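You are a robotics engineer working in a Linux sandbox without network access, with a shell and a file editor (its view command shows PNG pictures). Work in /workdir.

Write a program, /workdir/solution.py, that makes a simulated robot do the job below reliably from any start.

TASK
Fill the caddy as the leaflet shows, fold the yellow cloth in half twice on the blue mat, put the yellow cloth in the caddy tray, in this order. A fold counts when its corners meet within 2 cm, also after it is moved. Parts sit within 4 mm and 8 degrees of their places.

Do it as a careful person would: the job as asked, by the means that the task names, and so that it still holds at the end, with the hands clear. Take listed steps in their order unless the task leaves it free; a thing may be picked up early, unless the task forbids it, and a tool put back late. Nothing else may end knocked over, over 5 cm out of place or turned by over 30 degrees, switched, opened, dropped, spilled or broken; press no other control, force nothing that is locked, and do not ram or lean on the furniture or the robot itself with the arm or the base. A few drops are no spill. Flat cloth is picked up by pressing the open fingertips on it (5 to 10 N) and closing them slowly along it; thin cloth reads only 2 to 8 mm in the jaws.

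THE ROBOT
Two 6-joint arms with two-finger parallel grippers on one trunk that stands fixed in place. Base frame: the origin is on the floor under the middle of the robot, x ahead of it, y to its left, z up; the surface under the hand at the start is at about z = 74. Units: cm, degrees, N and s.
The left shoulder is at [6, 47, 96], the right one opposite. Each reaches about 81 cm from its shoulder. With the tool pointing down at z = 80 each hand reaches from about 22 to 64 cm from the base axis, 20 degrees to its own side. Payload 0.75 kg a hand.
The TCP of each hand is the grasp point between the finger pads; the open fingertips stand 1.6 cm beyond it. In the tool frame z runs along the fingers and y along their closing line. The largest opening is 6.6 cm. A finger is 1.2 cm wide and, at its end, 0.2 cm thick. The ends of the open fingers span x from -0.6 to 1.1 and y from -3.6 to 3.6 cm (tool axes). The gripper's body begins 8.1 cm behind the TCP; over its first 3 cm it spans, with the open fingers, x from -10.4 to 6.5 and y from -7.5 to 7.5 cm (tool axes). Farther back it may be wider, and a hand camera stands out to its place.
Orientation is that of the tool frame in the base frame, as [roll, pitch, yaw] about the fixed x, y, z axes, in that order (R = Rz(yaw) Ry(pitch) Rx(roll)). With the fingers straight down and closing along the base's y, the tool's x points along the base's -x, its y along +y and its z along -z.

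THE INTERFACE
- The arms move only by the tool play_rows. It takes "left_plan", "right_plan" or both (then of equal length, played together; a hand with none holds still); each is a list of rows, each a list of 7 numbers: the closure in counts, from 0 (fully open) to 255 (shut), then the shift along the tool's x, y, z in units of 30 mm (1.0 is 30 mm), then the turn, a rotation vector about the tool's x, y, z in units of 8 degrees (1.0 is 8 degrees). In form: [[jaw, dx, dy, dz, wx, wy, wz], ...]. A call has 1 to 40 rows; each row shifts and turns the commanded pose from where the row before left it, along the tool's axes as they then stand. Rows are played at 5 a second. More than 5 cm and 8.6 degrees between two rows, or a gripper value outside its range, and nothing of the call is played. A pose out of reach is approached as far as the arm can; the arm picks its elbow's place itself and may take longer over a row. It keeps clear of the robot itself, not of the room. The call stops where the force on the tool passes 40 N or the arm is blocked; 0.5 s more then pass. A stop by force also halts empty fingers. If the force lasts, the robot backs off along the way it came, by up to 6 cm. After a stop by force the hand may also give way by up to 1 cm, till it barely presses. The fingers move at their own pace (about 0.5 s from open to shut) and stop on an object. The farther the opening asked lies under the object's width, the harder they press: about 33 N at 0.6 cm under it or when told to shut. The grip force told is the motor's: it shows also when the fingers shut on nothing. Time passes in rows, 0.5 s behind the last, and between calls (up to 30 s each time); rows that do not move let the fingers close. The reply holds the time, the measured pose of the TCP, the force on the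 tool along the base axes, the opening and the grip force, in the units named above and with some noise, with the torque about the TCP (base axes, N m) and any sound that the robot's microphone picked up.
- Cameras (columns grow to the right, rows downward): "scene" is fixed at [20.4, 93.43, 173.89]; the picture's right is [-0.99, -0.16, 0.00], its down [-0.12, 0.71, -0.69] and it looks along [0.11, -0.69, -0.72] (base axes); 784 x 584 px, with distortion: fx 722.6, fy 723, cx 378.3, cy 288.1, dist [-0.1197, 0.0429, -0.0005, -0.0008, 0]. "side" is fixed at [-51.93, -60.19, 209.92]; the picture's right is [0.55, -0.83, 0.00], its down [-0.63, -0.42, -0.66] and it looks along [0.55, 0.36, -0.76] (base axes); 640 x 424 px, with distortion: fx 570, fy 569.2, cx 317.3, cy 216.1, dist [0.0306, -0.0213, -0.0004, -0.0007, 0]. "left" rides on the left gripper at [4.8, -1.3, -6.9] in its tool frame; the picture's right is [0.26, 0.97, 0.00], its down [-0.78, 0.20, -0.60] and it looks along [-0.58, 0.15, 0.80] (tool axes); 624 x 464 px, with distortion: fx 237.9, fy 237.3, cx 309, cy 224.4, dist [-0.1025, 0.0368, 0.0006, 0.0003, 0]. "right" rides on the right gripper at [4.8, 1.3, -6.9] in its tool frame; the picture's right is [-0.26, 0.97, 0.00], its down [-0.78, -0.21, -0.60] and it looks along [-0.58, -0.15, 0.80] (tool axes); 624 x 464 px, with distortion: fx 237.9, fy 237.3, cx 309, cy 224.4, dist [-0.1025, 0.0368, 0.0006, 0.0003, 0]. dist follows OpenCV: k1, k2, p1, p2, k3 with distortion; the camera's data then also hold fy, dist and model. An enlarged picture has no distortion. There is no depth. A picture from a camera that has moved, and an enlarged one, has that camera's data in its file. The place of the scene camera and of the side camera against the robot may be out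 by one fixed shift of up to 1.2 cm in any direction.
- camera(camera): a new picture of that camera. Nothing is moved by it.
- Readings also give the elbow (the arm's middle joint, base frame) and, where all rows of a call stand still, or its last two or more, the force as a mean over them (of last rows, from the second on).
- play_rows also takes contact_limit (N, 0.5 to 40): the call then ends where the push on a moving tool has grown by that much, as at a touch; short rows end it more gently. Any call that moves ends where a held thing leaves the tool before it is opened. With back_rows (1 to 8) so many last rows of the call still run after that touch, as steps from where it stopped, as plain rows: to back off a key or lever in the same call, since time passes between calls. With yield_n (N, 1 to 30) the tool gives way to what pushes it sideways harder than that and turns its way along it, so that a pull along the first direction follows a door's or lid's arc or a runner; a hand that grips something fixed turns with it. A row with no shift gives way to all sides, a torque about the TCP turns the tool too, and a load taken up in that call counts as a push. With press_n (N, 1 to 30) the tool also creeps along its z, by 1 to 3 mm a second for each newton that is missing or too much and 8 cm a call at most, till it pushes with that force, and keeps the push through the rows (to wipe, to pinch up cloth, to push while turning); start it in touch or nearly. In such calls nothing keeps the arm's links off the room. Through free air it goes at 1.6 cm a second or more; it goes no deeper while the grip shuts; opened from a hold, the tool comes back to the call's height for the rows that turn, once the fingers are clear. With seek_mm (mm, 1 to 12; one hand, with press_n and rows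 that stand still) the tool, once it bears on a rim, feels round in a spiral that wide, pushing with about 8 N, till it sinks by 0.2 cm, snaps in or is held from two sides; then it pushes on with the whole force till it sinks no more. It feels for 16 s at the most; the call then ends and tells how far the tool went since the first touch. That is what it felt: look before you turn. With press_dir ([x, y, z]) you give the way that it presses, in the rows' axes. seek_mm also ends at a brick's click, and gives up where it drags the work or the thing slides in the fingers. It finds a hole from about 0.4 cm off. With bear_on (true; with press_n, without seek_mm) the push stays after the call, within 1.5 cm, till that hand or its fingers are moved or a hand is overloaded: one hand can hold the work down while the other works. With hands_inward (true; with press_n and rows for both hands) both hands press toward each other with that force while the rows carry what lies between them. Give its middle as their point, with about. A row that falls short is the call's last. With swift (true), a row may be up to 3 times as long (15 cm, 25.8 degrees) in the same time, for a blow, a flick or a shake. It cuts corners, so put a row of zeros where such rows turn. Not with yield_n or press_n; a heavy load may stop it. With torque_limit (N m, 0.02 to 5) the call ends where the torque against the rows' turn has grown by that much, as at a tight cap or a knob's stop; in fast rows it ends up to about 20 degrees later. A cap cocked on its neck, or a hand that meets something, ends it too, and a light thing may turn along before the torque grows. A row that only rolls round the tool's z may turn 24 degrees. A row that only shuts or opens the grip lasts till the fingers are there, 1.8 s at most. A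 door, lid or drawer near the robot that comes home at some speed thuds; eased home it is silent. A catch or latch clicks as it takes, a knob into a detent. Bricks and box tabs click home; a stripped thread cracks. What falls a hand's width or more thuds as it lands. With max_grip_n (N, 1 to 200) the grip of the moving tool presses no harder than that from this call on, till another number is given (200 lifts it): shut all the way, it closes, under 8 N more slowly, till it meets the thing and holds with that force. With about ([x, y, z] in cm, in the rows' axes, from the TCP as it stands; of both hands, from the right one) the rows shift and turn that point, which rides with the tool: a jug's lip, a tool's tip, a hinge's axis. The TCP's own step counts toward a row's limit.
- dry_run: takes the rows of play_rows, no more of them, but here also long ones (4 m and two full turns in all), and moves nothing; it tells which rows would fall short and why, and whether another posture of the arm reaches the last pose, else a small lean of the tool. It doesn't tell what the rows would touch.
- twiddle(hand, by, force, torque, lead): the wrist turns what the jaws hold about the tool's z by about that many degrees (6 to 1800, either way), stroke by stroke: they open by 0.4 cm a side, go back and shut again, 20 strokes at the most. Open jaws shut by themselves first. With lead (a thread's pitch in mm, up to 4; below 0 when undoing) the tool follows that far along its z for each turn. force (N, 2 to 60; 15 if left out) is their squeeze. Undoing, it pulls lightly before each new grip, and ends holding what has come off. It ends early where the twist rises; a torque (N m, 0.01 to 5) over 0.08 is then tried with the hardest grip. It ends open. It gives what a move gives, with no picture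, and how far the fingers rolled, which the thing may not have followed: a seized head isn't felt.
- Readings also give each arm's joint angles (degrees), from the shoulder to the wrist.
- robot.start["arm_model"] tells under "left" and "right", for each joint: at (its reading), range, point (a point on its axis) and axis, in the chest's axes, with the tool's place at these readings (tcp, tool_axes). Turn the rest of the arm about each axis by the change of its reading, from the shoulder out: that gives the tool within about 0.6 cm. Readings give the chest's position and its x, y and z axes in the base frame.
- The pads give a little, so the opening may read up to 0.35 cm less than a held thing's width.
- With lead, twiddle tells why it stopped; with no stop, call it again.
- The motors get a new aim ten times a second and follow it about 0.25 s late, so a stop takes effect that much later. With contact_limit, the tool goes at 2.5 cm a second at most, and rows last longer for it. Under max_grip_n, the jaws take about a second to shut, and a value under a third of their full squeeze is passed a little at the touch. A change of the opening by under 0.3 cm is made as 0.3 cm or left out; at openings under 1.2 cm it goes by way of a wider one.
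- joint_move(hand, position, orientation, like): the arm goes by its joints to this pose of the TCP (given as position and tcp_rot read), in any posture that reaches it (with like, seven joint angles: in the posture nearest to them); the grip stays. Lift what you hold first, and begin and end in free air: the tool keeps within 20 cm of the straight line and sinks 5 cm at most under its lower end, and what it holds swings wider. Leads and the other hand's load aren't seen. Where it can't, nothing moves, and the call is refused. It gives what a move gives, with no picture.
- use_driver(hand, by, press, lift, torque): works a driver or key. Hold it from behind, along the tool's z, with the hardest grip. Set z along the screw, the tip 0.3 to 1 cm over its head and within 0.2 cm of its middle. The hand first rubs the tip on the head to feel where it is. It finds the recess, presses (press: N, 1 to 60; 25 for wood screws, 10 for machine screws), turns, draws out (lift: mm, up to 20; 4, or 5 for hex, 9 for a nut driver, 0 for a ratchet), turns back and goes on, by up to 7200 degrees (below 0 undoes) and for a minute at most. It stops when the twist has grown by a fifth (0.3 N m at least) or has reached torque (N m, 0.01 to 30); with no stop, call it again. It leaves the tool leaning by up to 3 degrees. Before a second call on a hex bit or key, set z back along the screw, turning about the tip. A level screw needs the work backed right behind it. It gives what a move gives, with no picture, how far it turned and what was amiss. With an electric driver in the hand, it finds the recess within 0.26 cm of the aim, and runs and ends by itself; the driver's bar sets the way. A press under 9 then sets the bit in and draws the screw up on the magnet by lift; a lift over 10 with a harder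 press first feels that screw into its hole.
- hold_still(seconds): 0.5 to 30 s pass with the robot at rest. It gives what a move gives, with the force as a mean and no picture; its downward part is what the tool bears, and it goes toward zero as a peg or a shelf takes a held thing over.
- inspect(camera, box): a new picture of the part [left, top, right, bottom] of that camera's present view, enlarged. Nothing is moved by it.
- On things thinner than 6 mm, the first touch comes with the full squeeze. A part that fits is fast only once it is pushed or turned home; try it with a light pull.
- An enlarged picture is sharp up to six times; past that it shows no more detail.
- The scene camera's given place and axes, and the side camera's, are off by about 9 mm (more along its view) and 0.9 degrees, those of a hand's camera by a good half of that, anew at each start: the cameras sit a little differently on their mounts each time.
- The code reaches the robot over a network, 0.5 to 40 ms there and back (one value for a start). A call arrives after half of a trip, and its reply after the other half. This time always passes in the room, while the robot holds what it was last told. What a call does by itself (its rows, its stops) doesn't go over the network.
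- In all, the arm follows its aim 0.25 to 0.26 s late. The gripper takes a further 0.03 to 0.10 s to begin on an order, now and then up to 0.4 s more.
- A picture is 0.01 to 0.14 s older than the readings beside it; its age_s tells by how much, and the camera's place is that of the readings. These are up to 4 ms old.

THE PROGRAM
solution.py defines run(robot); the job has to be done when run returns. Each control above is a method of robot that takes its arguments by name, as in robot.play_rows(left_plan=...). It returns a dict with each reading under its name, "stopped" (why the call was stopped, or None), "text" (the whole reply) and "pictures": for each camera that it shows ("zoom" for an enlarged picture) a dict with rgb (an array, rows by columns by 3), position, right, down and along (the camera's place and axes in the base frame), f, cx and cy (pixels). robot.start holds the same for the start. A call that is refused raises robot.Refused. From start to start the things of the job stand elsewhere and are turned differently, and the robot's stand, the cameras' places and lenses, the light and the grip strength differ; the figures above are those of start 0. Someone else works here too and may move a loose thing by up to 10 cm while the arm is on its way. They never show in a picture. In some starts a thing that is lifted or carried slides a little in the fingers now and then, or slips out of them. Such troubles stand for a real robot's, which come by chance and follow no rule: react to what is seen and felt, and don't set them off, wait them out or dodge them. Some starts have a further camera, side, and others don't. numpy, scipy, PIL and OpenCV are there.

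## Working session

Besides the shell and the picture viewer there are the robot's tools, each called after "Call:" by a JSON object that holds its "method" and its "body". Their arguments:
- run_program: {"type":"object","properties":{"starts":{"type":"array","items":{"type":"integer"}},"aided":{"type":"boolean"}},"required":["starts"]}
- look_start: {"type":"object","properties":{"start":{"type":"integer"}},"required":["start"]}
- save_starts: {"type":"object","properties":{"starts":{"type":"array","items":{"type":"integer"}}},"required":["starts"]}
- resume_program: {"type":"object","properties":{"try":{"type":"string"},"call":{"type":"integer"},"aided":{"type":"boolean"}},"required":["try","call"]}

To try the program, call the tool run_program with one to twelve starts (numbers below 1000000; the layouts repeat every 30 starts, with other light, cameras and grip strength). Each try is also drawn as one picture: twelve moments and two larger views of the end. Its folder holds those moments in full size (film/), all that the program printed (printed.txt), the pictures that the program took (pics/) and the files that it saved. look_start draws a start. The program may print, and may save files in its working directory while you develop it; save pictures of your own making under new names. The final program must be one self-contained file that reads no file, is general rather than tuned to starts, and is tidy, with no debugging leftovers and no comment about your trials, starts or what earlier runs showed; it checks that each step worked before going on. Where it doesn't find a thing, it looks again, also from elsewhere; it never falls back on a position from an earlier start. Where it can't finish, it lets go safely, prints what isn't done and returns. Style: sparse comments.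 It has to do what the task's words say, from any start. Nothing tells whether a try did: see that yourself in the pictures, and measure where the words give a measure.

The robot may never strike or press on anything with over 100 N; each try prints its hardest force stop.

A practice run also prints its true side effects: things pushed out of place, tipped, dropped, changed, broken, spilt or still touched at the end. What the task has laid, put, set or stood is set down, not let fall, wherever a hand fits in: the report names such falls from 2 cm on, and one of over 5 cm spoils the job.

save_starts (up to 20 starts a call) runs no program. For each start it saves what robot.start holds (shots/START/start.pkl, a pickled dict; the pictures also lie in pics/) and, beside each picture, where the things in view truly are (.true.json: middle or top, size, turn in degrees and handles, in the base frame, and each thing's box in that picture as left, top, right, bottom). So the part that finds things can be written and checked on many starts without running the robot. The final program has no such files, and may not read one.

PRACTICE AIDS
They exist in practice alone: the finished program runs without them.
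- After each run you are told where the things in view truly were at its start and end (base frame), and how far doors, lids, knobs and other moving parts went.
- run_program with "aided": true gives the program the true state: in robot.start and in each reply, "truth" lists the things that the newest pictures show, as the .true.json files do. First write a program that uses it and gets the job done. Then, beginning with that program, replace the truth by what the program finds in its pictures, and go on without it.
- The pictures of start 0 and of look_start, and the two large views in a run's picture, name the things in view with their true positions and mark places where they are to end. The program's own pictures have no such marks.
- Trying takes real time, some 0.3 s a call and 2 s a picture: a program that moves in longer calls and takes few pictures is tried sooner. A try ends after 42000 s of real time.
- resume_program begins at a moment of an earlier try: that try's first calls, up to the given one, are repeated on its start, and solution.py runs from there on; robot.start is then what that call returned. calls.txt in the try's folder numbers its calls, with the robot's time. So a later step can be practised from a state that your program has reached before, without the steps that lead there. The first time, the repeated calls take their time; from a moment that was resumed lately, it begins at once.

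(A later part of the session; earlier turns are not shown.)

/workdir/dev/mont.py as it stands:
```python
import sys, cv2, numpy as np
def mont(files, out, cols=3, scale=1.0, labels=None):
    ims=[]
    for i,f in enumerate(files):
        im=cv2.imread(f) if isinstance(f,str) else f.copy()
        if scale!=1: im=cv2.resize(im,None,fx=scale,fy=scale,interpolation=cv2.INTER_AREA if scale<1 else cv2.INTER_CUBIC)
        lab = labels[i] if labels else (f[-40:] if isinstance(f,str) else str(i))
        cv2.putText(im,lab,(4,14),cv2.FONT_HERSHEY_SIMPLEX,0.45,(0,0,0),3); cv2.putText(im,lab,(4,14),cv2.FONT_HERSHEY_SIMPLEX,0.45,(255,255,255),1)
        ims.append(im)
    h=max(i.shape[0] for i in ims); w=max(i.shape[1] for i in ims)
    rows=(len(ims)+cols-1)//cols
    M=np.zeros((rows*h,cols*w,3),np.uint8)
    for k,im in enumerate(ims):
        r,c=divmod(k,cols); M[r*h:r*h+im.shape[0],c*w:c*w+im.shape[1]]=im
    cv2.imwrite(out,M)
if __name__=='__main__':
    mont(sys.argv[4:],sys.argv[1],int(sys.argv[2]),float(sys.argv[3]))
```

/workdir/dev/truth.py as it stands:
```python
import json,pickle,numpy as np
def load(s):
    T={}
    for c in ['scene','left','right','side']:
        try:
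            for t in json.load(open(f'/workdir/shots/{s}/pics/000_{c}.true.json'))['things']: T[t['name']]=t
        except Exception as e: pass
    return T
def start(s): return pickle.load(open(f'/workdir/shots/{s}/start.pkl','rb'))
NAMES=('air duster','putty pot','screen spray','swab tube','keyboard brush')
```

```bash
cd /workdir && cat src/p4_items.py src/p4b_table.py
```

```text
# ---------------------------------------------------------------- finding the items

Place = namedtuple("Place", "foot axis")
UP = np.array([0.0, 0.0, 1.0])


def standing_evidence(view, item, spots):
    """For each spot, how well the picture shows the item standing there, from 0 to 1."""
    camera = view.frame
    near = unit(camera[:2, 3] - spots[..., :2])
    aside = left_of(near)

    def around(image, radius, angles, z):
        offsets = radius * heading(np.array(angles))
        return sample(image, view.project(
            np.array([spots + at_height(a * near + b * aside, z) for a, b in offsets]), camera))

    def stands_out(inner, angles, z):
        return np.clip(norm(around(shades, body + 0.7, angles, z) - inner) / 1.2 - 0.7, 0, 1).mean(0)

    body, waist, shades = item.width / 2, max(0.52 * item.shoulder, 3.6), np.sqrt(view.rgb)
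    top = around(view.mask(item.cap), item.cap_width / 4, (0, 90, 180, 270), item.height).mean(0)
    top *= np.maximum(stands_out(around(shades, 0, (0,), item.height), range(80, 281, 40), item.height) ** 1.5,
                      0.6 * (item.cap == "brown"))
    label = np.sqrt(np.mean([around(view.mask(item.label), body, (-40, 0, 40), waist + dz)
                             for dz in (-0.6, 0.6)], (0, 1)))
    label *= stands_out(around(shades, body, (-40, 0, 40), waist).mean(0), (-90, 90), waist)
    ground = around(view.mask("wood") | view.mask("blue"), body + 1.2, (-100, -50, 0, 50, 100), 0).mean(0)
    from_above = norm(camera[:2, 3] - spots[:, :2]) < 0.2 * (camera[2, 3] - spots[:, 2])
    return (top * np.maximum(label, 0.7 * from_above * (item.cap != "brown"))
            * np.where(spots[:, 2] > TABLE, 1, np.clip(0.35 + 1.5 * ground, 0, 1)))


def lying_evidence(view, item, middles, axis):
    """For each spot, how well the picture shows the item lying there along this axis, from 0 to 1."""
    camera = view.frame
    aside = unit(np.cross(axis, camera[:3, 3] - middles))

    def share(colour, heights, offsets):
        points = [middles + (z - item.height / 2) * axis + y * aside for z in heights for y in offsets]
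        return sample(view.mask(colour), view.project(np.array(points), camera)).mean(0)

    radius, rungs = item.width / 2, item.shoulder * np.array([0.08, 0.22, 0.92, 0.42, 0.55, 0.74])
    inner = -0.5 * radius, 0, 0.5 * radius
    spill = (share(item.colour, rungs[1:4], (-radius - 0.7, radius + 0.7))
             + 0.5 * share(item.colour, (-1.5, item.height + 1.5), (0,)))
    return (share(item.colour, rungs[:3], inner) ** 2 * np.sqrt(share(item.label, rungs[3:], inner))
            * share(item.cap, (item.height - 0.4, item.height - 1.2), (0,)) * np.clip(1 - 1.5 * spill, 0, 1))


def outline_contrast(view, item, feet, axis):
    """For each foot, how sharply the colour changes across the outline that the item would have."""
    camera = view.frame
    offset = camera[:3, 3] - feet.mean(0)
    aside = np.cross(axis, offset)
    axes = np.array([np.cross(unit(aside), axis), unit(aside), axis])
    body, cap = item.width / 2, item.cap_width / 2
    flank = np.degrees(np.arccos(min(body / norm(aside), 1)))
    marks = [(body, side * flank, z) for side in (-1, 1) for z in np.linspace(0.4 * axis[2], 1, 7) * item.shoulder]
    marks += [(r, a, z) for r, z in ((cap, item.height), (body, item.shoulder * axis[2]))
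              for a in np.linspace(flank, 360 - flank, 14) + 180 * (not axis[2] and (offset @ axis < z) == (z > 0))]
    if axis[2] and item.cap == "brown":
        marks += [(r, a, z) for r, z in ((cap, item.shoulder), (body, 0)) for a in np.linspace(-flank, flank, 14)]
    radius, angle, z = np.transpose(marks)
    endwise = (np.arange(len(z)) >= 14) * (1 - axis[2])
    normals = at_height((1 - endwise)[:, None] * heading(angle), endwise * np.sign(z - 1))
    inner, outer = (np.sqrt(view.arm.balance * sample(view.raw, view.project(
        feet[:, None] + (at_height(radius[:, None] * heading(angle), z) + gap * normals) @ axes, camera)))
        for gap in np.array([-1, 1]) * norm(offset) / 200)
    shown = (inner.min(-1) > 0) & (outer.min(-1) > 0)
    return np.sqrt(norm(inner - outer))[:, shown.all(0)].sum(1) / len(z)


def sharpness(views, item, place):
    return sum(outline_contrast(view, item, place.foot[None], place.axis)[0] for view in views)


def print_contrast(view, item, place):
    """How much the band where the label's title should be differs from the plain body."""
    aside = unit(np.cross(place.axis, view.frame[:3, 3] - place.foot))
    front = item.width / 2 * heading(np.arange(-55, 56, 5)) @ [np.cross(aside, place.axis), aside]
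    heights = item.shoulder * np.array([0.12, 0.88, 0.61, 0.65, 0.69, 0.73])
    blue = sample(view.rgb[..., 2], view.project(place.foot + front + heights[:, None, None] * place.axis))
    return np.abs(blue[2:] - blue[:2].mean(0)).mean()


def best_place(views, item, evidence, feet, axes):
    """The place that the views agree on best, fitted to the item's outline, and how sure it is."""
    scores = np.sort(evidence, 0)[-2:].mean(0)
    likely = [i for i in np.argsort(scores)[-300:] if scores[i] >= 0.9 * scores.max()]
    best = max(likely, key=lambda i: sharpness(views, item, Place(feet[i], axes[i])))
    foot, axis = feet[best], axes[best]
    witnesses = [view for view, e in zip(views, evidence[:, best]) if e >= 0.6 * scores[best]]
    feet, fits = at_height(grid(foot, 0.9, 0.06).reshape(-1, 2), foot[2]), []
    for turn in (0,) if axis[2] else range(-12, 13, 3):
        turned = rot([0, 0, turn]) @ axis
        moved = feet + item.height / 2 * (axis - turned)
        contrast = sum(outline_contrast(view, item, moved, turned) for view in witnesses)
        fits.append((contrast.max(), Place(moved[contrast.argmax()], turned)))
    return scores.max(), max(fits, key=first)[1]


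def find_standing(views, item, spots):
    evidence = np.array([standing_evidence(view, item, spots) for view in views])
    return best_place(views, item, evidence, spots, 0 * spots + UP)


def find_lying(views, item, spots, yaws=range(0, 360, 12)):
    middles = spots + item.width / 2 * UP
    close = sum(sample(cv2.blur(np.float32(view.mask(item.colour)), (41, 41)), view.project(middles)) for view in views)
    middles, axes = middles[close >= min(close.max(), 0.1)], at_height(heading(np.array(yaws)), 0)
    evidence = np.array([np.concatenate([lying_evidence(view, item, middles, axis) for axis in axes]) for view in views])
    feet = (middles - item.height / 2 * axes[:, None]).reshape(-1, 3)
    sure, place = best_place(views, item, evidence, feet, axes.repeat(len(middles), 0))
    ways = place, Place(place.foot + item.shoulder * place.axis, -place.axis)
    if item.cap_width == item.width:
        place = max(ways, key=lambda way: sum(print_contrast(view, item, way) for view in views))
    elif item.cap == "brown":
        place = max(ways, key=lambda way: sharpness(views, item, way))
    return sure, place


# ---------------------------------------------------------------- room for the hands

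def block(*spans):
    ticks = [np.linspace(low, high, int((high - low) / 1.7) + 2) for low, high in spans]
    return np.stack(np.meshgrid(*ticks), -1).reshape(-1, 3)


HAND_BODY = np.concatenate([block((-1.9, 2.4), (-7.5, 7.5), (-9.8, -7)), block((3, 6.7), (-2.4, 2.4), (-9.3, -7)),
                            block((-3.6, 2.5), (-3, 3), (-22, -10)), block((-10.6, -4), (-2.4, 2.4), (-14, -9.7))])


def hand_points(opening):
    fingers = [(x * min(0.6 + 0.42 * d, 2.8), side * (opening / 2 + y * np.clip(0.55 * d - 0.2, 0.2, 2.5)), 1.6 - d)
               for d in np.arange(0, 8.5, 0.9) for x in (-1, 0, 1) for y in (0, 1) for side in (-1, 1)]
    return np.concatenate([fingers, HAND_BODY])


def backed(tool, distance):
    return np.r_[tool[:3] - distance * pose_frame(tool)[:3, 2], tool[3:]]


def rolled(point, yaw, tilt):
    """The pose with the fingertips on the point and the wrist tilted back."""
    return backed(frame_pose(frame(point, rot([0, 0, yaw]) @ rot([0, -tilt, 0]) @ np.diag([-1, 1, -1]))), TIP)


def local(place, points):
    return placed(np.array([0, 0, -place[2]]), np.asarray(points)[..., :2] - place[:2])


def outside(place, size, points):
    """How far the points lie outside a rectangle; negative inside it."""
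    return (np.abs(local(place, points)) - size / 2).max(-1)


class Table:
    """Where things stand, and how much room they leave a hand."""

    def __init__(self, survey):
        self.left, self.right = survey.arms
        self.mat, self.caddy, self.caddy_home, self.places = survey.mat, survey.caddy, survey.caddy, {}
        for item in ITEMS:
            spots = self.ground(self.caddy, 42)
            sure, place = find_standing(survey.views, item, spots[spots[:, 2] == TABLE])
            if sure > 0.35:
                self.places[item] = place

    def well(self, item):
        return Place(placed(self.caddy, [item.well, WELL_ROW, FLOOR]), UP)

    def move_caddy(self, caddy):
        seated = [item for item, place in self.places.items() if norm(place.foot - self.well(item).foot) < 0.1]
        self.caddy = caddy
        self.places.update({item: self.well(item) for item in seated})

    def overview(self, arm, point, distance=30):
        """Look at the point from three sides, and measure the caddy's place anew."""
        park(self.left if arm is self.right else self.right)
        arm.opening, ahead, views = arm.OPEN, arm.outward(point), []
        for side in (1, 0, -1):
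            stances = [raised(facing(at_height(point, TABLE + 3), distance, bearing(ahead) + 35 * side,
                                     tilt * ahead - 8 * side * left_of(ahead)), CLEAR) for tilt in range(10, 51, 5)]
            travel(arm, next((s for s in stances if arm.reaches(s, 57)), within_reach(arm, stances[4])))
            views.append(look(arm))
        old = self.caddy  # dev
        rough = seek_caddy(views, self.caddy)
        fits = [fit for view in views if (fit := track_caddy(view, rough)) is not None]
        if fits:
            self.move_caddy(np.median(fits, 0))
        mark('overview', None, fits=len(fits), moved=self.caddy - old)  # dev
        return views

    def shift_caddy(self, way):
        """The right hand takes the caddy by a wall and slides it this way."""
        arm, caddy = self.right, self.caddy
        options = [rolled(placed(caddy, [u, v, TABLE + 0.9]), caddy[2] + yaw, tilt) for tilt in (0, 20, -20)
                   for u, v, yaw in ((8, -13.1, 180), (11.7, -9, 90), (5, -13.1, 180), (11.7, -5, 90), (2, -13.1, 180))]
        tool = max(options, key=lambda t: arm.reaches(t) * min(
            1, *(self.room(arm, shifted(t, share * way, 2 * share), hand_points(2.8)) for share in (0, 1))))
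        park(self.left)
        arm.opening = 2.8
        travel(arm, shifted(tool, z=3))
        arm.settle(tool, 0.3, 3, height=0.25)
        arm.jaws(0, rows=3)
        mark('wall', arm, gap=arm.gap, way=way, tool=tool)  # dev
        arm.move(shifted(arm.pose, way), step=0.4, wait=1)
        arm.jaws(2.0)
        arm.move(shifted(arm.pose, z=6), step=2)
        self.overview(arm, caddy[:2] + way)

    def caddy_is_home(self):
        return norm(self.caddy_home[:2] - self.caddy[:2]) < 3.6

    def return_caddy(self):
        """Slide the caddy back to where it stood. Gives whether it had to be moved."""
        moves = 0
        while moves < 4 and not self.caddy_is_home():
            way, moves = self.caddy_home[:2] - self.caddy[:2], moves + 1
            self.shift_caddy(way - 1.5 * unit(way))
        return moves > 0

    def ground(self, near, span):
        """Spots on the table and in the tray."""
        spots = grid(near, span, 0.4).reshape(-1, 2)
        within = outside(self.caddy, CADDY_SIZE, spots) < 0
        free = ~within | (local(self.caddy, spots)[:, 1] < WELL_ROW - 3)
        return at_height(spots, np.where(within, FLOOR, TABLE))[free & (spots[:, 0] > STAND_FRONT) | ~free.any()]

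    def room(self, arm, tool, hand, item=None):
        """Least distance from these points of the hand, and from the forearm, to all but the item."""
        matrix = pose_frame(tool)
        wrist = backed(tool, arm.HAND)[:3]
        forearm = wrist + np.outer(range(0, 25, 3), unit(arm.shoulder - wrist)) - [0, 0, 4]
        points = np.concatenate([hand @ matrix[:3, :3].T + matrix[:3, 3], forearm])
        xy, z = points[:, :2], points[:, 2]
        back, off = local(self.caddy, xy)[:, 1], outside(self.caddy, CADDY_SIZE, xy)
        top = np.where(norm(points - tool[:3]) > 6, z - TABLE, np.inf)
        stand = np.maximum(xy[:, 0] - STAND_FRONT - 1, z - STAND_TOP - 2)
        leaflet = np.maximum(19 + 0.5 * (z - TABLE) - back, z - 101)
        walls = np.maximum(np.abs(off + 0.25) - 0.25, z - WALL_TOP)
        wells = np.max([off, WELL_ROW - 3 - back, z - RIM], 0) + 0.7
        items = []
        for other, (foot, axis) in self.places.items():
            aside, along = norm(np.cross(points - foot, axis)), (points - foot) @ axis
            items += [np.max([aside - width / 2, along - height, -along], 0) for width, height
                      in ((other.width, other.shoulder), (other.cap_width, other.height)) if other is not item]
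        return np.min([top, stand, leaflet, walls, wells, *items])
```

```bash
cd /workdir && cat src/p1_core.py src/p2_view.py src/p9_run.py; cat dev/mf.sh dev/full.py
```

```text
"""Fill the caddy, fold the yellow cloth twice on the mat and lay it in the caddy's tray.

Lengths are in cm and angles in degrees. A tool pose is [x, y, z, lean_x, lean_y, spin]:
the fingers point down, are spun about the vertical and then lean toward (lean_x, lean_y).
"""
from collections import namedtuple
from contextlib import suppress
from itertools import product

import cv2
import numpy as np
from scipy import ndimage
from scipy.spatial import KDTree
from scipy.spatial.transform import Rotation

TABLE = 74.0
MAT_TOP = TABLE + 0.15
MAT_SIZE = np.array([40.0, 37.0])
MAT_COLOUR = np.float32([74, 104, 135])
CADDY_SIZE = np.array([24.0, 26.8])
WALL_TOP = TABLE + 2.2
RIM = TABLE + 3.0
FLOOR = TABLE + 0.4
TRAY_SIZE = np.array([23.0, 19.8])
WELL_ROW, TRAY_ROW = 10.4, -3.0
STAND_FRONT, STAND_TOP = 17.5, 83.0

# In the leaflet's order. Each is a round body with a cap; well is its place along the caddy's row.
Item = namedtuple("Item", "name colour label width shoulder cap cap_width height well")
ITEMS = (
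    Item("air duster", "red", "red", 4.4, 9.6, "red", 1.4, 11.8, -8.6),
    Item("putty pot", "green", "green", 3.8, 5.6, "green", 3.8, 5.6, -3.2),
    Item("screen spray", "teal", "teal", 3.2, 7.8, "white", 1.7, 10.6, 1.6),
    Item("swab tube", "white", "dark", 2.7, 8.1, "white", 2.7, 8.1, 5.9),
    Item("keyboard brush", "orange", "orange", 2.2, 5.4, "brown", 1.8, 7.7, 9.7),
)


class Trouble(Exception):
    """A step did not work."""


# ---------------------------------------------------------------- geometry

def first(pair):
    return pair[0]


def norm(v):
    return np.linalg.norm(v, axis=-1)


def unit(v):
    return np.asarray(v) / np.maximum(norm(v), 1e-9)[..., None]


def heading(angle):
    return np.stack([np.cos(np.radians(angle)), np.sin(np.radians(angle))], -1)


def bearing(v):
    return np.degrees(np.arctan2(v[..., 1], v[..., 0]))


def left_of(v):
    return np.stack([-v[..., 1], v[..., 0]], -1)


def wrap(angle, period=360):
    return (angle + period / 2) % period - period / 2


def at_height(xy, z):
    xy = np.asarray(xy, float)[..., :2]
    return np.concatenate([xy, np.broadcast_to(np.asarray(z)[..., None], xy[..., :1].shape)], -1)


def placed(place, points):
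    """Points of a thing that stands at place = [x, y, yaw], in the base frame."""
    points = np.array(points, float)
    ex = heading(place[2])
    points[..., :2] = place[:2] + points[..., :1] * ex + points[..., 1:2] * left_of(ex)
    return points


def rot(vector):
    return Rotation.from_rotvec(np.radians(vector)).as_matrix()


def frame(position, axes):
    out = np.zeros(np.shape(axes)[:-2] + (4, 4))
    out[..., :3, :3], out[..., :3, 3], out[..., 3, 3] = axes, position, 1
    return out


def pose(xy, z, spin, lean=(0, 0)):
    return np.array([xy[0], xy[1], z, lean[0], lean[1], spin], float)


def shifted(tool, xy=(0, 0), z=0):
    return tool + [xy[0], xy[1], z, 0, 0, 0]


def raised(tool, z):
    return shifted(tool, z=max(z - tool[2], 0))


def pose_frame(tool):
    return frame(tool[:3], rot([tool[4], -tool[3], 0]) @ rot([0, 0, tool[5]]) @ np.diag([-1, 1, -1]))


def frame_pose(matrix):
    along = matrix[:3, 2]
    lean = unit(along[:2]) * np.degrees(np.arctan2(norm(along[:2]), -along[2]))
    spin = bearing(-rot([-lean[1], lean[0], 0]) @ matrix[:3, 0])
    return np.r_[matrix[:3, 3], lean, spin]


def robust_fit(misfit, start, mean, spread, noise, rounds=6):
    """Gauss-Newton with a Gaussian prior and Cauchy weights. Gives the fit and its covariance."""
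    x = np.array(start, float)
    prior = 1 / np.asarray(spread, float) ** 2
    for _ in range(rounds):
        r = misfit(x)
        slope = np.stack([(misfit(x + 1e-3 * e) - r) / 1e-3 for e in np.eye(len(x))], 1)
        step = np.zeros(len(x))
        for _ in range(4):
            left = r + slope @ step
            scale = 2 * max(noise, np.median(np.abs(left)))
            weight = 1 / (1 + (left / scale) ** 2) / noise ** 2
            normal = slope.T @ (weight[:, None] * slope) + np.diag(prior)
            step = -np.linalg.solve(normal, slope.T @ (weight * r) + prior * (x - mean))
        x += step
        if np.abs(slope @ step).max() < 0.1 * noise:
            break
    return x, np.linalg.inv(normal)


# ---------------------------------------------------------------- arms

class Arm:
    """One arm. Its poses are true ones: the readings corrected by the fitted errors."""

    UPPER, CRANK, FORE, HAND = 30.585, 11.227, 30.0, 19.98
    OPEN = 6.6
    FRICTION = np.array([0.15, 1.0, 0.4, 0.2, 0.25, 0.15])
    LIMITS = np.array([[-172, -100, 4, -172, -102, -172], [172, 69.8, 175, 172, 124, 172]])
    # joint zeros, shift and tilt of the base, shift and turn of the camera
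    ERROR_SPREAD = np.array([1, 1, 1, 3, 3, 3, .5, .5, .15, .3, .3, .6, .6, .6, .4, .4, .4])

    def __init__(self, robot, name):
        self.robot, self.name = robot, name
        self.side = 1 if name == "left" else -1
        self.shoulder = np.array([6.0, 47.0 * self.side, 96.0])
        self.error = np.zeros(len(self.ERROR_SPREAD))
        self.balance = np.ones(3, np.float32)
        self.lead = np.zeros(6)
        self.note(robot.start)
        self.opening = self.OPEN if self.grip < 5 else 0.0

    def note(self, reply):
        def read(key):
            return np.array(reply[f"{self.name}_{key}"], float)
        self.joints = np.delete(read("joint angles"), 2)
        self.joints[[0, 3, 5]] *= -self.side
        self.reading = frame(read("position"),
                             Rotation.from_euler("xyz", read("tcp_rot"), degrees=True).as_matrix())
        self.gap, self.grip, self.force = read("finger_gap"), read("grasp_force"), read("force")

    def chain(self, joints):
        waist, upper, elbow, twist, pitch, roll = np.moveaxis(np.radians(joints), -1, 0)
        bent, fore = upper + np.radians(self.CRANK), upper + elbow
        out = self.UPPER * np.sin(bent) + self.FORE * np.sin(fore)
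        up = self.UPPER * np.cos(bent) + self.FORE * np.cos(fore)
        axes = (Rotation.from_euler("ZY", np.stack([waist, fore], -1))
                * Rotation.from_euler("ZYZ", np.stack([twist, pitch, roll], -1))).as_matrix()
        wrist = self.shoulder + np.stack([out * np.cos(waist), out * np.sin(waist), up], -1)
        return frame(wrist + self.HAND * axes[..., 2], axes)

    def base(self, error):
        tilt = rot([error[9], error[10], 0])
        return frame(self.shoulder + error[6:9] - tilt @ self.shoulder, tilt)

    def corrected(self, joints, reading, error):
        return (self.base(error) @ self.chain(joints + error[:6])
                @ np.linalg.inv(self.chain(joints)) @ reading)

    def camera(self, joints, reading, error):
        return self.corrected(joints, reading, error) @ frame(error[11:14], rot(error[14:]))

    @property
    def tool(self):
        return self.corrected(self.joints, self.reading, self.error)

    @property
    def pose(self):
        return self.unwound(frame_pose(self.tool))

    def outward(self, point):
        return unit(np.asarray(point)[..., :2] - self.shoulder[:2])

    def unwound(self, tool):
        ahead = bearing(self.outward(tool))
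        return np.r_[tool[:5], ahead + wrap(tool[5] - ahead)]

    def route(self, stops):
        """The present pose and the stops, with each wide spin going the way round that the wrist allows."""
        poses = np.array([self.pose, *map(self.unwound, stops)])
        poses[:, 5] = np.unwrap(poses[:, 5], discont=320, period=360)
        return poses

    def stretch(self, tool):
        """How far the wrist is from the shoulder in this pose."""
        target = np.linalg.inv(self.base(self.error)) @ pose_frame(tool)
        return norm(target[:3, 3] - self.HAND * target[:3, 2] - self.shoulder)

    def joints_for(self, tool):
        target = np.linalg.inv(self.base(self.error)) @ pose_frame(tool)
        wrist = target[:3, 3] - self.HAND * target[:3, 2] - self.shoulder
        a, b, c = self.UPPER, self.FORE, min(norm(wrist), self.UPPER + self.FORE - 0.2)
        waist = bearing(wrist)
        upper = np.degrees(np.arctan2(norm(wrist[:2]), wrist[2])
                           - np.arccos((a * a + c * c - b * b) / (2 * a * c))) - self.CRANK
        elbow = np.degrees(np.arccos((c * c - a * a - b * b) / (2 * a * b))) + self.CRANK
        hand = rot([0, -upper - elbow, 0]) @ rot([0, 0, -waist]) @ target[:3, :3]
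        twist = bearing(hand[:, 2])
        hand = rot([0, 0, -twist]) @ hand
        pitch, roll = np.degrees(np.arctan2([hand[0, 2], hand[1, 0]], [hand[2, 2], hand[1, 1]]))
        return np.array([waist, upper, elbow, twist, pitch, roll]) - self.error[:6]

    def reaches(self, tool, stretch=59.0):
        joints = self.joints_for(tool)
        return (22 < self.stretch(tool) < stretch and joints[1] < 68.5 and 12 < joints[4] < 120
                and abs(joints[3]) < 140 and abs(joints[5]) < 165)

    def turning(self, start, end, count):
        """Poses on which each joint turns evenly, so that the wrist never passes through straight."""
        joints = np.linspace(self.joints_for(start), self.joints_for(end), count + 1)[1:] + self.error[:6]
        return [raised(frame_pose(matrix), min(start[2], end[2])) for matrix in self.base(self.error) @ self.chain(joints)]

    def leg(self, start, end, count):
        line = list(np.linspace(start, end, count + 1)[1:])
        return line if min(self.joints_for(tool)[4] for tool in line) > 10 else self.turning(start, end, count)

    def aims(self, path):
        """Joint aims for a path, each running ahead by what the joint's friction holds back."""
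        joints = np.unwrap([self.joints_for(tool) for tool in [self.pose, *path]], period=360, axis=0)
        aims = [joints[0] + self.lead]
        for before, after in zip(joints, joints[1:]):
            self.lead = np.clip(self.lead + 3 * (after - before), -self.FRICTION, self.FRICTION)
            aims.append(after + self.lead)
        return np.clip(aims, *self.LIMITS)

    def row(self, step=(0, 0, 0, 0, 0, 0)):
        return [float(np.clip(255 * (1 - self.opening / self.OPEN), 0, 255)), *map(float, step)]

    def play(self, rows, **options):
        reply = self.robot.play_rows(**{f"{self.name}_plan": rows}, **options)
        self.note(reply)
        return reply

    def move(self, *stops, step=4.0, **options):
        poses, path = self.route(stops), []
        for start, end in zip(poses, poses[1:]):
            path += self.leg(start, end, row_count(end - start, step))
        return follow({self: path}, **options)

    def swing(self, tool, wait=1):
        count = int(np.abs(self.joints_for(tool) - self.joints_for(self.pose)).max() / 8) + 1
        return follow({self: self.turning(self.pose, tool, count)}, wait=wait)

    def untangle(self):
        """Go back to the first posture if the elbow is straight or the wrist has flipped over."""
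        if self.joints[2] < 15 or self.joints[4] < 0 or abs(self.joints[3]) > 150:
            self.play([self.row([*self.tool[2, :3], 0, 0, 0])] * 4)
            home = [list(self.robot.start[f"{self.name}_{key}"]) for key in ("position", "tcp_rot", "joint angles")]
            self.note(self.robot.joint_move(hand=self.name, position=home[0], orientation=home[1], like=home[2]))

    def settle(self, tool, within=0.12, tries=8, point=(0, 0, 0), height=None):
        """Correct until the given point of the tool is where this pose would have it."""
        for _ in range(tries):
            off = ((self.tool - pose_frame(tool)) @ [*point, 1])[:3]
            if norm(off[:2]) < within and abs(off[2]) < (height or 2 * within):
                return True
            self.move(tool, wait=1)
        return False

    def press(self, rows, force, **options):
        down = [float(part) for part in -self.tool[2, :3]]
        return self.play(rows, press_n=force, press_dir=down, **options)

    def jaws(self, opening, rows=1, wait=2, **options):
        plan = []
        for self.opening in np.linspace(self.opening, opening, rows + 1)[1:]:
            plan.append(self.row())
        return self.play(plan + [self.row()] * wait, **options)


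def row_count(ways, step):
    return np.maximum(norm(ways[..., :3]) / step, norm(ways[..., 3:]) / 7).astype(int) + 1


def steps_between(frames):
    local = np.linalg.inv(frames[:-1]) @ frames[1:]
    turns = Rotation.from_matrix(local[:, :3, :3]).as_rotvec(degrees=True)
    return np.c_[local[:, :3, 3] / 3, turns / 8]


def follow(paths, wait=0, **options):
    """Move one or both arms along paths of equal length. Gives why it stopped, or None."""
    aims = {arm: arm.aims(path) for arm, path in paths.items()}
    steps = np.array([steps_between(arm.chain(aim)) for arm, aim in aims.items()])
    turns = np.abs(np.diff(list(aims.values()), axis=1)).max(-1)
    parts = np.max([norm(steps[..., :3]) / 1.6, norm(steps[..., 3:]), turns / 25], (0, 1)).astype(int) + 1
    plans = {}
    for arm, aim in aims.items():
        fine = [aim[:1]] + [np.linspace(a, b, n + 1)[1:] for a, b, n in zip(aim, aim[1:], parts)]
        rows = [arm.row(step) for step in steps_between(arm.chain(np.concatenate(fine)))]
        plans[f"{arm.name}_plan"] = rows + [arm.row()] * wait
    for row in range(0, parts.sum() + wait, 40):
        reply = arm.robot.play_rows(**{k: rows[row:row + 40] for k, rows in plans.items()}, **options)
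        for arm in paths:
            arm.note(reply)
        if reply["stopped"]:
            return reply["stopped"]
    return None


# ---------------------------------------------------------------- pictures

def sample(image, pixels):
    flat = np.asarray(pixels, np.float32).reshape(-1, 2)
    padded = np.resize(flat, (len(flat) // 1024 + 1, 1024, 2))
    values = cv2.remap(np.asarray(image, np.float32), padded, None, cv2.INTER_LINEAR)
    values = values.reshape((-1,) + image.shape[2:])[:len(flat)]
    return values.reshape(np.shape(pixels)[:-1] + image.shape[2:])


def disc(radius):
    y, x = np.mgrid[-int(radius):int(radius) + 1, -int(radius):int(radius) + 1]
    return (np.hypot(x, y) <= radius).astype(np.uint8)


def grid(centre, half, cell):
    ticks = np.arange(-round(half / cell), round(half / cell) + 1) * cell
    return np.stack(np.meshgrid(centre[0] + ticks, centre[1] + ticks), -1)


class View:
    """A picture from a hand's camera."""

    def __init__(self, arm, picture):
        self.arm, self.joints = arm, arm.joints
        axes = Rotation.from_matrix(np.transpose([picture[k] for k in ("right", "down", "along")]))
        self.reading = frame(picture["position"], axes.as_matrix())
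        self.focal = np.array([picture["f"], picture.get("fy", picture["f"])])
        self.centre = np.array([picture["cx"], picture["cy"]])
        self.dist = np.array(picture.get("dist", np.zeros(5)), float)
        self.raw = cv2.GaussianBlur(np.asarray(picture["rgb"], np.float32), (0, 0), 0.7)
        self.size = np.array(self.raw.shape[1::-1])
        self.masks = {}

    @property
    def rgb(self):
        return self.raw * self.arm.balance

    @property
    def frame(self):
        return self.arm.camera(self.joints, self.reading, self.arm.error)

    def project(self, points, camera=None):
        camera = self.frame if camera is None else camera
        local = (points - camera[:3, 3]) @ camera[:3, :3]
        x, y = np.moveaxis(np.clip(local[..., :2] / np.maximum(local[..., 2:], 0.01), -4, 4), -1, 0)
        k1, k2, p1, p2 = self.dist[:4]
        r = x * x + y * y
        gain = 1 + k1 * r + k2 * r * r + 2 * (p1 * y + p2 * x)
        return np.stack([x * gain + p2 * r, y * gain + p1 * r], -1) * self.focal + self.centre

    def rays(self, pixels):
        """Undistorted directions in the camera's axes, with z = 1."""
        seen = (np.asarray(pixels, float) - self.centre) / self.focal
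        rays = at_height(seen, 1.0)
        for _ in range(12):
            rays[..., :2] += 0.8 * (seen - (self.project(rays, np.eye(4)) - self.centre) / self.focal)
        return rays

    def on_level(self, pixels, z):
        camera = self.frame
        rays = self.rays(pixels) @ camera[:3, :3].T
        return (camera[:3, 3] + rays * (z - camera[2, 3]) / rays[..., 2:])[..., :2]

    def shows(self, pixels, margin=2):
        return ((pixels >= margin) & (pixels <= self.size - 1 - margin)).all(-1)

    def mask(self, colour):
        if self.masks.get(colour, (None,))[0] is not self.arm.balance:
            self.masks[colour] = self.arm.balance, self.classify(colour)
        return self.masks[colour][1]

    def classify(self, colour):
        r, g, b = np.moveaxis(np.log(self.rgb + 8), -1, 0)
        red, blue, light = r - g, b - g, self.rgb.max(-1)
        grey = (np.abs(red - 0.08) < 0.25) & (np.abs(blue + 0.03) < 0.27)
        return {
            "blue": lambda: (blue - red > 0.4) & (red < -0.15) & (blue > 0.12),
            "wood": lambda: (red + 0.45 * blue > 0.08) & (red < 0.6) & (blue < -0.1),
            "straw": lambda: (red + 0.42 * blue < 0.06) & (np.abs(red - 0.25) < 0.25) & (blue < -0.24),
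            "yellow": lambda: self.mask("straw") & ((light > 150) | (blue < -0.6)),
            "red": lambda: (red > 0.6) & (blue > -0.35),
            "green": lambda: (red < -0.12) & (blue < -0.3),
            "teal": lambda: (red < -0.35) & (np.abs(blue) < 0.25),
            "orange": lambda: (red > 0.42) & (blue < -0.48),
            "brown": lambda: (np.abs(red - 0.17) < 0.07) & (np.abs(blue + 0.16) < 0.09) & (light < 95),
            "white": lambda: grey & (light > 150),
            "dark": lambda: grey & (light < 125),
        }[colour]()

    def tint(self, colour):
        return self.rgb @ np.float32({
            "red": (1, -0.5, -0.5), "green": (-0.6, 1.3, -0.7), "teal": (-1, 0.5, 0.5),
            "white": (0.2, 0.2, 0.2), "orange": (0.8, 0, -0.8)}[colour])


def look(arm):
    return View(arm, arm.robot.camera(camera=arm.name)["pictures"][arm.name])


def magnify(view, point, radius):
    """An enlarged picture of what lies within the radius of the point."""
    half = radius * view.focal[0] / norm(point - view.frame[:3, 3])
    centre = np.clip(view.project(point), half, view.size - half)
    box = [int(edge) for edge in (*(centre - half), *(centre + half))]
    return View(view.arm, view.arm.robot.inspect(camera=view.arm.name, box=box)["pictures"]["zoom"])


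def facing(point, distance, spin, lean=(0, 0)):
    """The pose from which the hand's camera sees the point clear of the fingers."""
    tool = pose(point, point[2], spin, lean)
    tool[:3] -= pose_frame(tool)[:3, :3] @ [4.8 - 0.2 * distance, 0, distance - 6.9]
    return tool



# ---------------------------------------------------------------- the job

def run(robot):
    robot = Spy(robot)  # dev
    arms = Arm(robot, "left"), Arm(robot, "right")
    ROBOT[:] = robot, *arms  # dev
    mishaps = Trouble, robot.Refused, ValueError, IndexError
    undone = ["filling the caddy", "folding the cloth and putting it in the tray"]
    try:
        table = Table(survey_table(robot, *arms))
        filling = Filling(table)
        surveyed(table)  # dev
        filling.fill()
        undone.pop(0)
        Folding(table).finish(mishaps)
        undone = ["leaving the caddy filled and in its place"]
        filling.check()
        if not table.caddy_is_home():
            raise Trouble("the caddy does not slide back")
        print("Done: the caddy is filled and the folded cloth lies in its tray.")
    except mishaps as trouble:
        failed(trouble)  # dev
        print(f"Not done: {'; '.join(undone)} ({trouble}).")
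    for arm in arms:
        with suppress(*mishaps):
            arm.jaws(arm.OPEN)
            park(arm)
    ended()  # dev
#!/bin/sh
# mf.sh [extra dev files]: whole program with the hook; mf.sh final: the finished program
cd /workdir
if [ "$1" = final ]; then cat src/p*.py | grep -v '# dev$' > solution.py; else cat src/p*.py dev/hook.py dev/full.py "$@" > solution.py; fi
python3 -m py_compile solution.py; python3 dev/lint.py; wc -l solution.py
import traceback
SHOTS = {'hung1', 'hung2', 'fail', 'short', 'lay1', 'landed', 'strip', 'tail', 'closed', 'ended'}
LIMIT = 3600
class Enough(BaseException): pass
def surveyed(table):
    ROBOT.append(table); L, R = table.left, table.right; del ROBOT[3]; LOG['table'] = None; TABLE_[:] = [table]
    LOG['state'] = dict(L=L.error, R=R.error, mat=table.mat, caddy=table.caddy, bal=(L.balance, R.balance))
TABLE_ = []
def begin(F):
    LOG['state']['caddy_end'] = F.table.caddy; LOG['state']['bench'] = F.bench; dump()
    if time.time() - T0 > LIMIT: raise Trouble('time')
    CYCLE[0] += 1
def failed(e):
    mark('fail', None, why=str(e) if isinstance(e, Trouble) else traceback.format_exc()[-500:])
def ended():
    mark('ended', None); dump(); print('t', NOW[0], round(time.time() - T0))
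```

```bash
cd /workdir && cat dev/hd.py dev/hf.py; cat dev/hook.py; ls /tmp/held.pkl; ls -d tries/* 2>/dev/null | tail -3; ls
```

```text
exec(open('/workdir/dev/off.py').read())
# collect pictures of held items -> /tmp/held.pkl
out=[]
for r in sys.argv[1:]:
  for run in sorted(glob.glob('/workdir/runs/%s_start*'%r)):
    try: D=load(run.split('/')[-1])
    except Exception: continue
    for m in D['marks']:
        if m['tag']=='plan': p=m; n=0
        if m['tag']=='dipped':
            v=D['view'](m['view']); item=[i for i in ITEMS if i.name==p['item']][0]; v.raw=None; v.log=None
            inv=np.linalg.inv(pose_frame(gripping(np.array([0,0,max(4.6,item.shoulder-1.8)]),0,p['tilt'])))
            out.append(dict(name='%s.%s.%d'%(r,run.split('_start')[-1],m['view']),n=n,view=v,item=item,held=Place(inv[:3,3],inv[:3,2]),true=m['true'],tilt=p['tilt'],z=m['trace'][-1,2])); n+=1
pickle.dump(out,open('/tmp/held.pkl','wb')); print(len(out))
exec(open('/workdir/dev/off.py').read())
S=pickle.load(open('/tmp/held.pkl','rb'))
def outline_marks(item, eye):
    """Points on the item's outline as seen from the eye, which is on its x side, with their outward directions."""
    body, cap = item.width / 2, item.cap_width / 2
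    flank = np.degrees(np.arccos(min(body / eye, 0.9)))
    marks = [(body, side * flank, z) for side in (-1, 1) for z in np.linspace(1.2, item.shoulder, 10)]
    marks += [(cap, a, item.height) for a in np.linspace(flank, 360 - flank, 14)]
    marks += [(body, a, item.shoulder) for a in np.linspace(flank, 360 - flank, 14)]
    marks += [(body, a, 0) for a in np.linspace(-flank, flank, 10)]
    radius, angle, z = np.transpose(marks)
    return at_height(radius[:, None] * heading(angle), z), at_height(heading(angle), 0)
def fit(view,tool,item,held):
    shades, camera = np.sqrt(view.rgb), np.linalg.inv(tool) @ view.frame
    best=np.zeros(3)
    def place(turn,x,z):
        R=rot([0,turn,0]); p=np.array([0,0,.8]); return p+R@(held.foot-p)+np.stack([x,0*x,z],-1), R@held.axis
    for turns,half,cell,gap in (np.arange(-40,41,4),1.2,.2,.15),(np.arange(-6,6.1,1),.3,.06,.06):
        opts=[]; x,z=grid(best[1:],half,cell).reshape(-1,2).T
        for turn in best[0]+turns:
            feet,axis=place(turn,x,z); aside=np.cross(axis,camera[:3,3]-feet.mean(0))
            axes=np.array([np.cross(unit(aside),axis),unit(aside),axis]); pts,nor=outline_marks(item,norm(aside))
            a,b=(sample(shades,view.project(feet[:,None]+(pts+g*nor)@axes,camera)) for g in (-gap,gap))
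            sc=np.sqrt(np.minimum(norm(a-b),5)).mean(1)-.05*(x*x+z*z)-(turn/150)**2; k=sc.argmax(); opts.append((sc[k],np.array([turn,x[k],z[k]]),feet[k]+pts@axes))
        s,best,pts=max(opts,key=first)
    return best,s,place(*best),view.project(pts,camera)
R=[];ims=[];lab=[]
ids=range(len(S)) if len(sys.argv)<2 else map(int,sys.argv[1].split(','))
for k in ids:
    s=S[k]; v=s['view']; v.raw=cv2.GaussianBlur(np.float32(cv2.imread(v.file)[...,::-1]),(0,0),.7)
    b,sc,(foot,axis),px=fit(v,v.tool,s['item'],s['held']); v.raw=None
    tl=lambda a:np.degrees(np.arccos((v.tool[:3,:3]@a)[2])); cz=lambda f,a:(v.tool@[*(f+a*s['item'].height/2),1])[2]
    R.append((k,ITEMS.index(s['item']),s['true'][3],tl(s['held'].axis),tl(axis),cz(*s['held'])-s['true'][2],cz(foot,axis)-s['true'][2],*b,sc,s['tilt'],s['n'],s['z']))
    if len(sys.argv)>1: im=cv2.imread(v.file); dots(im,px,(0,255,255),1.5); ims.append(im[40:400,162:462]); lab.append('%d t%d f%d'%(k,R[-1][2],R[-1][4]))
R=np.array(R); pickle.dump(R,open('/tmp/R.pkl','wb'))
if ims: mont(ims,'/workdir/view/a.png',5,.8,lab)
else:
  for i in range(5):
    r=R[R[:,1]==i]; print(ITEMS[i].name,len(r),'nom',np.percentile(r[:,3]-r[:,2],(5,50,95)),'fit',np.percentile(r[:,4]-r[:,2],(5,25,50,75,95)),'z',np.percentile(r[:,5],(5,50,95)),np.percentile(r[:,6],(5,50,95)),np.median(r[:,7:10],0))
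  print(R[np.abs(R[:,2]-R[:,3])>5][:,[0,1,2,3,4,7,10]].round(1).tolist())

import pickle, time
np.set_printoptions(precision=2, suppress=True, linewidth=200)
LOG = dict(views=[], ev=[]); T0 = time.time(); TRUTH = {}; LAST = {}; NCALL = [0]; NOW = [0]
def note_(*a):
    with open('log.txt', 'a') as f: print('[%d %.0f %.0f]' % (NCALL[0], NOW[0], time.time() - T0), *a, file=f)
def dump(): pickle.dump(LOG, open('log.pkl', 'wb'))
class Spy:
    def __init__(s, robot):
        s.r = robot; s.start = robot.start; s.Refused = robot.Refused; s.take(robot.start)
        LOG['start'] = {k: v for k, v in robot.start.items() if k != 'pictures'}
    def take(s, r):
        LAST.update({a: b for a, b in r.items() if a.startswith(('left_', 'right_'))})
        NOW[0] = r.get('time', NOW[0]) or 0
        for t in r.get('truth') or []: TRUTH[t['name']] = dict(t, at=NCALL[0])
    def __getattr__(s, k):
        def f(**kw):
            r = getattr(s.r, k)(**kw); NCALL[0] += 1; s.take(r)
            if r.get('stopped'): note_('STOP', k, r['stopped'])
            if k == 'play_rows':
                x = [l for l in r['text'].split('\n') if not l.startswith(('left_', 'right_', 'time', 'chest'))]
                if any(w in ' '.join(x) for w in ('short', 'not ', 'reach', 'limit')): note_('TEXT', ' | '.join(x)[:400])
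            for name, pic in (r.get('pictures') or {}).items():
                LOG['views'].append(dict(call=NCALL[0], cam=kw.get('camera'), pic={a: b for a, b in pic.items() if a != 'rgb'},
                    reply=dict(LAST, truth=r.get('truth'))))
            return r
        return f
def shot(robot, tag, cam='scene'):
    robot.camera(camera=cam); t = TRUTH['yellow cloth']; LOG['views'][-1]['tag'] = tag
    note_('SHOT', tag, t['at'] == NCALL[0], t['own_corners'], t['lies_open'], t['top_z'], {k: v for k, v in t.items() if k not in ('name', 'centre', 'corners', 'top_z', 'own_corners', 'lies_open', 'box', 'at')})
ROBOT = []; LOG['marks'] = []; CYCLE = [0]; P = {}
def mark(tag, arm=None, **kw):
    if arm is not None: look(arm)
    t = TRUTH.get('yellow cloth') or {}
    if arm is not None and t and t['at'] != NCALL[0] or tag in SHOTS: ROBOT[0].camera(camera='scene'); t = TRUTH.get('yellow cloth') or {}
    LOG['views'][-1]['tag'] = '%d %s' % (CYCLE[0], tag)
    LOG['marks'].append(dict(kw, tag=tag, cycle=CYCLE[0], call=NCALL[0], t=NOW[0], view=len(LOG['views']) - 1, P=dict(P), arm=arm and arm.name,
        c=np.array(t.get('own_corners', np.zeros((4, 3)))), open=t.get('lies_open'), top=t.get('top_z'), fresh=t.get('at') == NCALL[0],
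        **{a.name: dict(tool=a.tool, gap=float(a.gap), force=a.force) for a in ROBOT[1:]}))
    note_('MARK', tag, *['%.2f' % a.gap for a in ROBOT[1:]], kw)
SHOTS = set()
def where(item):
    t = TRUTH.get(item.name) or {}
    return np.r_[t.get('centre', [0, 0, 0]), t.get('tilt', 0)]
ZOOMS = []
def zoom(point, radius, cam='scene', tag=''):
    p = ROBOT[0].start['pictures'].get(cam) if 'pictures' in ROBOT[0].start else None
    p = p or LOG.setdefault('cam' + cam, None) or ROBOT[0].camera(camera=cam)['pictures'][cam]; LOG['cam' + cam] = {k: v for k, v in p.items() if k != 'rgb'}
    d = np.subtract(point, p['position']); w = d @ p['along']; u, v, r = p['cx'] + p['f'] * (d @ p['right']) / w, p['cy'] + p['f'] * (d @ p['down']) / w, p['f'] * radius / w
    im = ROBOT[0].inspect(camera=cam, box=[int(u - r), int(v - r), int(u + r), int(v + r)])['pictures']['zoom']['rgb']
    ZOOMS.append(cv2.putText(cv2.resize(np.ascontiguousarray(im[..., ::-1]), (400, 400), interpolation=cv2.INTER_AREA), tag, (4, 16), 0, .5, (255, 255, 255)))
    z = ZOOMS + [0 * ZOOMS[0]] * (-len(ZOOMS) % 3); cv2.imwrite('zooms.png', np.vstack([np.hstack(z[i:i + 3]) for i in range(0, len(z), 3)]))
    mark('zoom', None, at=tag)
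/tmp/held.pkl
__pycache__
dev
pics
runs
shots
solution.py
src
start0
view
```

```bash
cd /workdir && sed -i 's/^    marks += \[(body, a, 0) for a in np.linspace(-flank, flank, 10)\]/    if os.environ.get("FOOT"): marks += [(body, a, 0) for a in np.linspace(-flank, flank, 10)]/; s/np.linspace(1.2, item.shoulder, 10)/np.linspace(float(os.environ.get("LOW",2)), item.shoulder, 10)/' dev/hf.py && sed -i '1a import os' dev/hf.py && time python3 dev/hf.py
```

```text
air duster 68 nom [-5.56 -0.28  1.48] fit [-1.03  0.09  0.93  3.15  6.73] z [-0.26 -0.02  0.44] [-0.39 -0.03  0.1 ] [-2.    0.12  0.  ]
putty pot 62 nom [-0.84  0.04  1.93] fit [-2.81  0.21  1.42  6.25 25.85] z [-0.2  -0.04  0.19] [-0.3  -0.07  0.15] [-1.    0.06  0.  ]
screen spray 66 nom [-1.11  0.04  3.74] fit [-2.14 -0.25  0.91  3.97 20.6 ] z [-0.21 -0.02  0.33] [-0.19 -0.02  0.29] [-1.   -0.02  0.  ]
swab tube 60 nom [-3.98 -0.05  1.13] fit [-4.65 -1.33  2.99 11.45 30.13] z [-0.21 -0.01  0.19] [-0.18 -0.06  0.68] [-3.5  0.   0. ]
keyboard brush 70 nom [-11.29   0.02   1.08] fit [-3.03 -0.9   1.88 13.34 31.73] z [-0.2   0.05  2.25] [-0.16 -0.02  2.4 ] [-2.    0.06  0.  ]
[[42.0, 4.0, 27.0, 9.0, 43.0, -34.0, 1.3], [43.0, 4.0, 82.0, 9.1, 5.1, 4.0, 1.2], [44.0, 4.0, 23.0, 8.9, 38.9, -30.0, 1.3], [70.0, 4.0, 15.0, 9.1, 30.1, -21.0, 1.5], [71.0, 4.0, 41.0, 9.0, 44.0, -35.0, 1.5], [76.0, 3.0, 19.0, 9.2, 11.2, -2.0, 1.6], [207.0, 2.0, 0.0, 9.1, 0.9, 10.0, 1.2], [234.0, 2.0, 1.0, 9.0, 22.0, -13.0, 1.4], [235.0, 2.0, 1.0, 8.5, 4.5, 4.0, 1.3], [263.0, 3.0, 23.0, 9.1, 23.1, -14.0, 1.8], [271.0, 0.0, 15.0, 9.0, 14.0, -5.0, 1.5], [272.0, 0.0, 19.0, 9.2, 18.2, -9.0, 1.8], [273.0, 0.0, 41.0, 8.7, 43.7, -35.0, 1.5], [277.0, 4.0, 17.0, 9.1, 31.1, -22.0, 1.4], [297.0, 3.0, 18.0, 9.4, 13.4, -4.0, 1.8], [305.0, 0.0, 19.0, 9.1, 20.1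, -11.0, 1.3]]
real	0m14.323s
user	0m13.978s
sys	0m0.520s
```

```bash
cd /workdir && cat dev/st1.py; cat dev/off.py | head -60; ls runs | sed 's/_start.*//' | sort -n | uniq -c | tail -12
```

```text
exec(open('/workdir/dev/off.py').read())
# seat attempts: number of dips, true tilt at dip, result
from collections import Counter
C=Counter()
for r in sys.argv[1:]:
  for run in sorted(glob.glob('/workdir/runs/%s_start*'%r)):
    try: D=pickle.load(open(run+'/log.pkl','rb'))
    except Exception: continue
    M=D['marks']
    for i,m in enumerate(M):
        if m['tag']=='plan' and m.get('steepest')==60:
            dips=[];res=None;mv=None
            for n in M[i+1:]:
                if n['tag']=='dipped': dips.append(n)
                if n['tag']=='seated': dips[-1]['s']=n['trace']
                if n['tag']=='trouble': res='T:'+n['why'][-25:]
                if n['tag']=='overview' and mv is None: mv=n['moved']
                if n['tag']=='identify': res=(res or '')+n['kind']; break
            C[m['item'],len(dips),res]+=1
            if dips and (len(dips)>1 or res!='W'):
                print(run.split('/')[-1],m['item'],m['hand'],m['tilt'],res,'moved',mv,[(len(d['trace']),d['trace'][-1].round(1).tolist(),int(d['true'][3]),len(d.get('s',[]))) for d in dips])
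for k in sorted(C,key=str): print(k,C[k])
import sys, glob, pickle, os
sys.path.insert(0,'/workdir/dev')
exec(''.join(open(f).read() for f in sorted(glob.glob('/workdir/src/p*.py'))))
from mont import mont
import truth as TR
np.set_printoptions(precision=2,suppress=True,linewidth=200)
class Rb: pass
def load(run, state=True):
    run = sorted(glob.glob('/workdir/runs/'+run))[-1]
    D=pickle.load(open(run+'/log.pkl','rb')); rb=Rb(); rb.start=D['start']
    arms={n:Arm(rb,n) for n in ('left','right')}
    if state and 'state' in D: arms['left'].error=D['state']['L']; arms['right'].error=D['state']['R']
    if state and 'bal' in D.get('state',{}): arms['left'].balance,arms['right'].balance=D['state']['bal']
    fs=[f for f in sorted(glob.glob(run+'/pics/*.png'),key=lambda f:int(f.split('/')[-1].split('_')[0])) if '/000_' not in f][-len(D['views']):]
    def view(i):
        l=D['views'][i]; a=arms[l['cam']]; a.note(l['reply'])
        v=View(a,dict(l['pic'],rgb=cv2.imread(fs[i])[...,::-1].copy())); v.call=l['call']; v.truth={t['name']:t for t in l['reply'].get('truth') or []}; v.tool=a.tool; v.log=l; v.file=fs[i]
        return v
    D.update(arms=arms,view=view,n=len(D['views']),files=fs,run=run)
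    return D
def bgr(v): return cv2.imread(v.file)
def dots(im,px,col=(0,0,255),r=1,k=1):
    for p in np.reshape(px,(-1,2)):
        if np.abs(p).max()<5000: cv2.circle(im,(int((p[0]*k+(k-1)/2)*16),int((p[1]*k+(k-1)/2)*16)),int(r*16),col,-1,cv2.LINE_AA,4)
def top(D,i,centre,half=22,cell=.07,z=74.35):
    l=D['views'][i]; sp=grid((0,0),half,cell); sp=np.stack([centre[0]-sp[...,1],centre[1]-sp[...,0]],-1)
    if l['cam'] in D['arms']: v=D['view'](i); cam=v.frame
    else: v=View(D['arms']['left'],dict(l['pic'],rgb=cv2.imread(D['files'][i]))); cam=v.reading
    im=np.uint8(sample(cv2.imread(D['files'][i]),v.project(at_height(sp,z),cam)))
    for t in l['reply'].get('truth') or []:
        if t['name']=='yellow cloth':
            for n,c in enumerate(t['own_corners']):
                p=(int((centre[1]-c[1]+half)/cell),int((centre[0]-c[0]+half)/cell)); cv2.circle(im,p,2,(0,0,255),-1); cv2.putText(im,str(n),p,0,.5,(0,0,255))
    return im
def marked(D,i):
    im=cv2.imread(D['files'][i])
    if D['views'][i]['cam'] in D['arms']:
        v=D['view'](i)
        if 'yellow cloth' in v.truth: dots(im,v.project(np.array(v.truth['yellow cloth']['own_corners'])),(0,0,255),2.5)
    return im
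      1 129
      1 130
      1 131
     12 132
      1 133
      1 134
     12 135
     12 136
      1 137
     12 138
      1 139
     12 140
```

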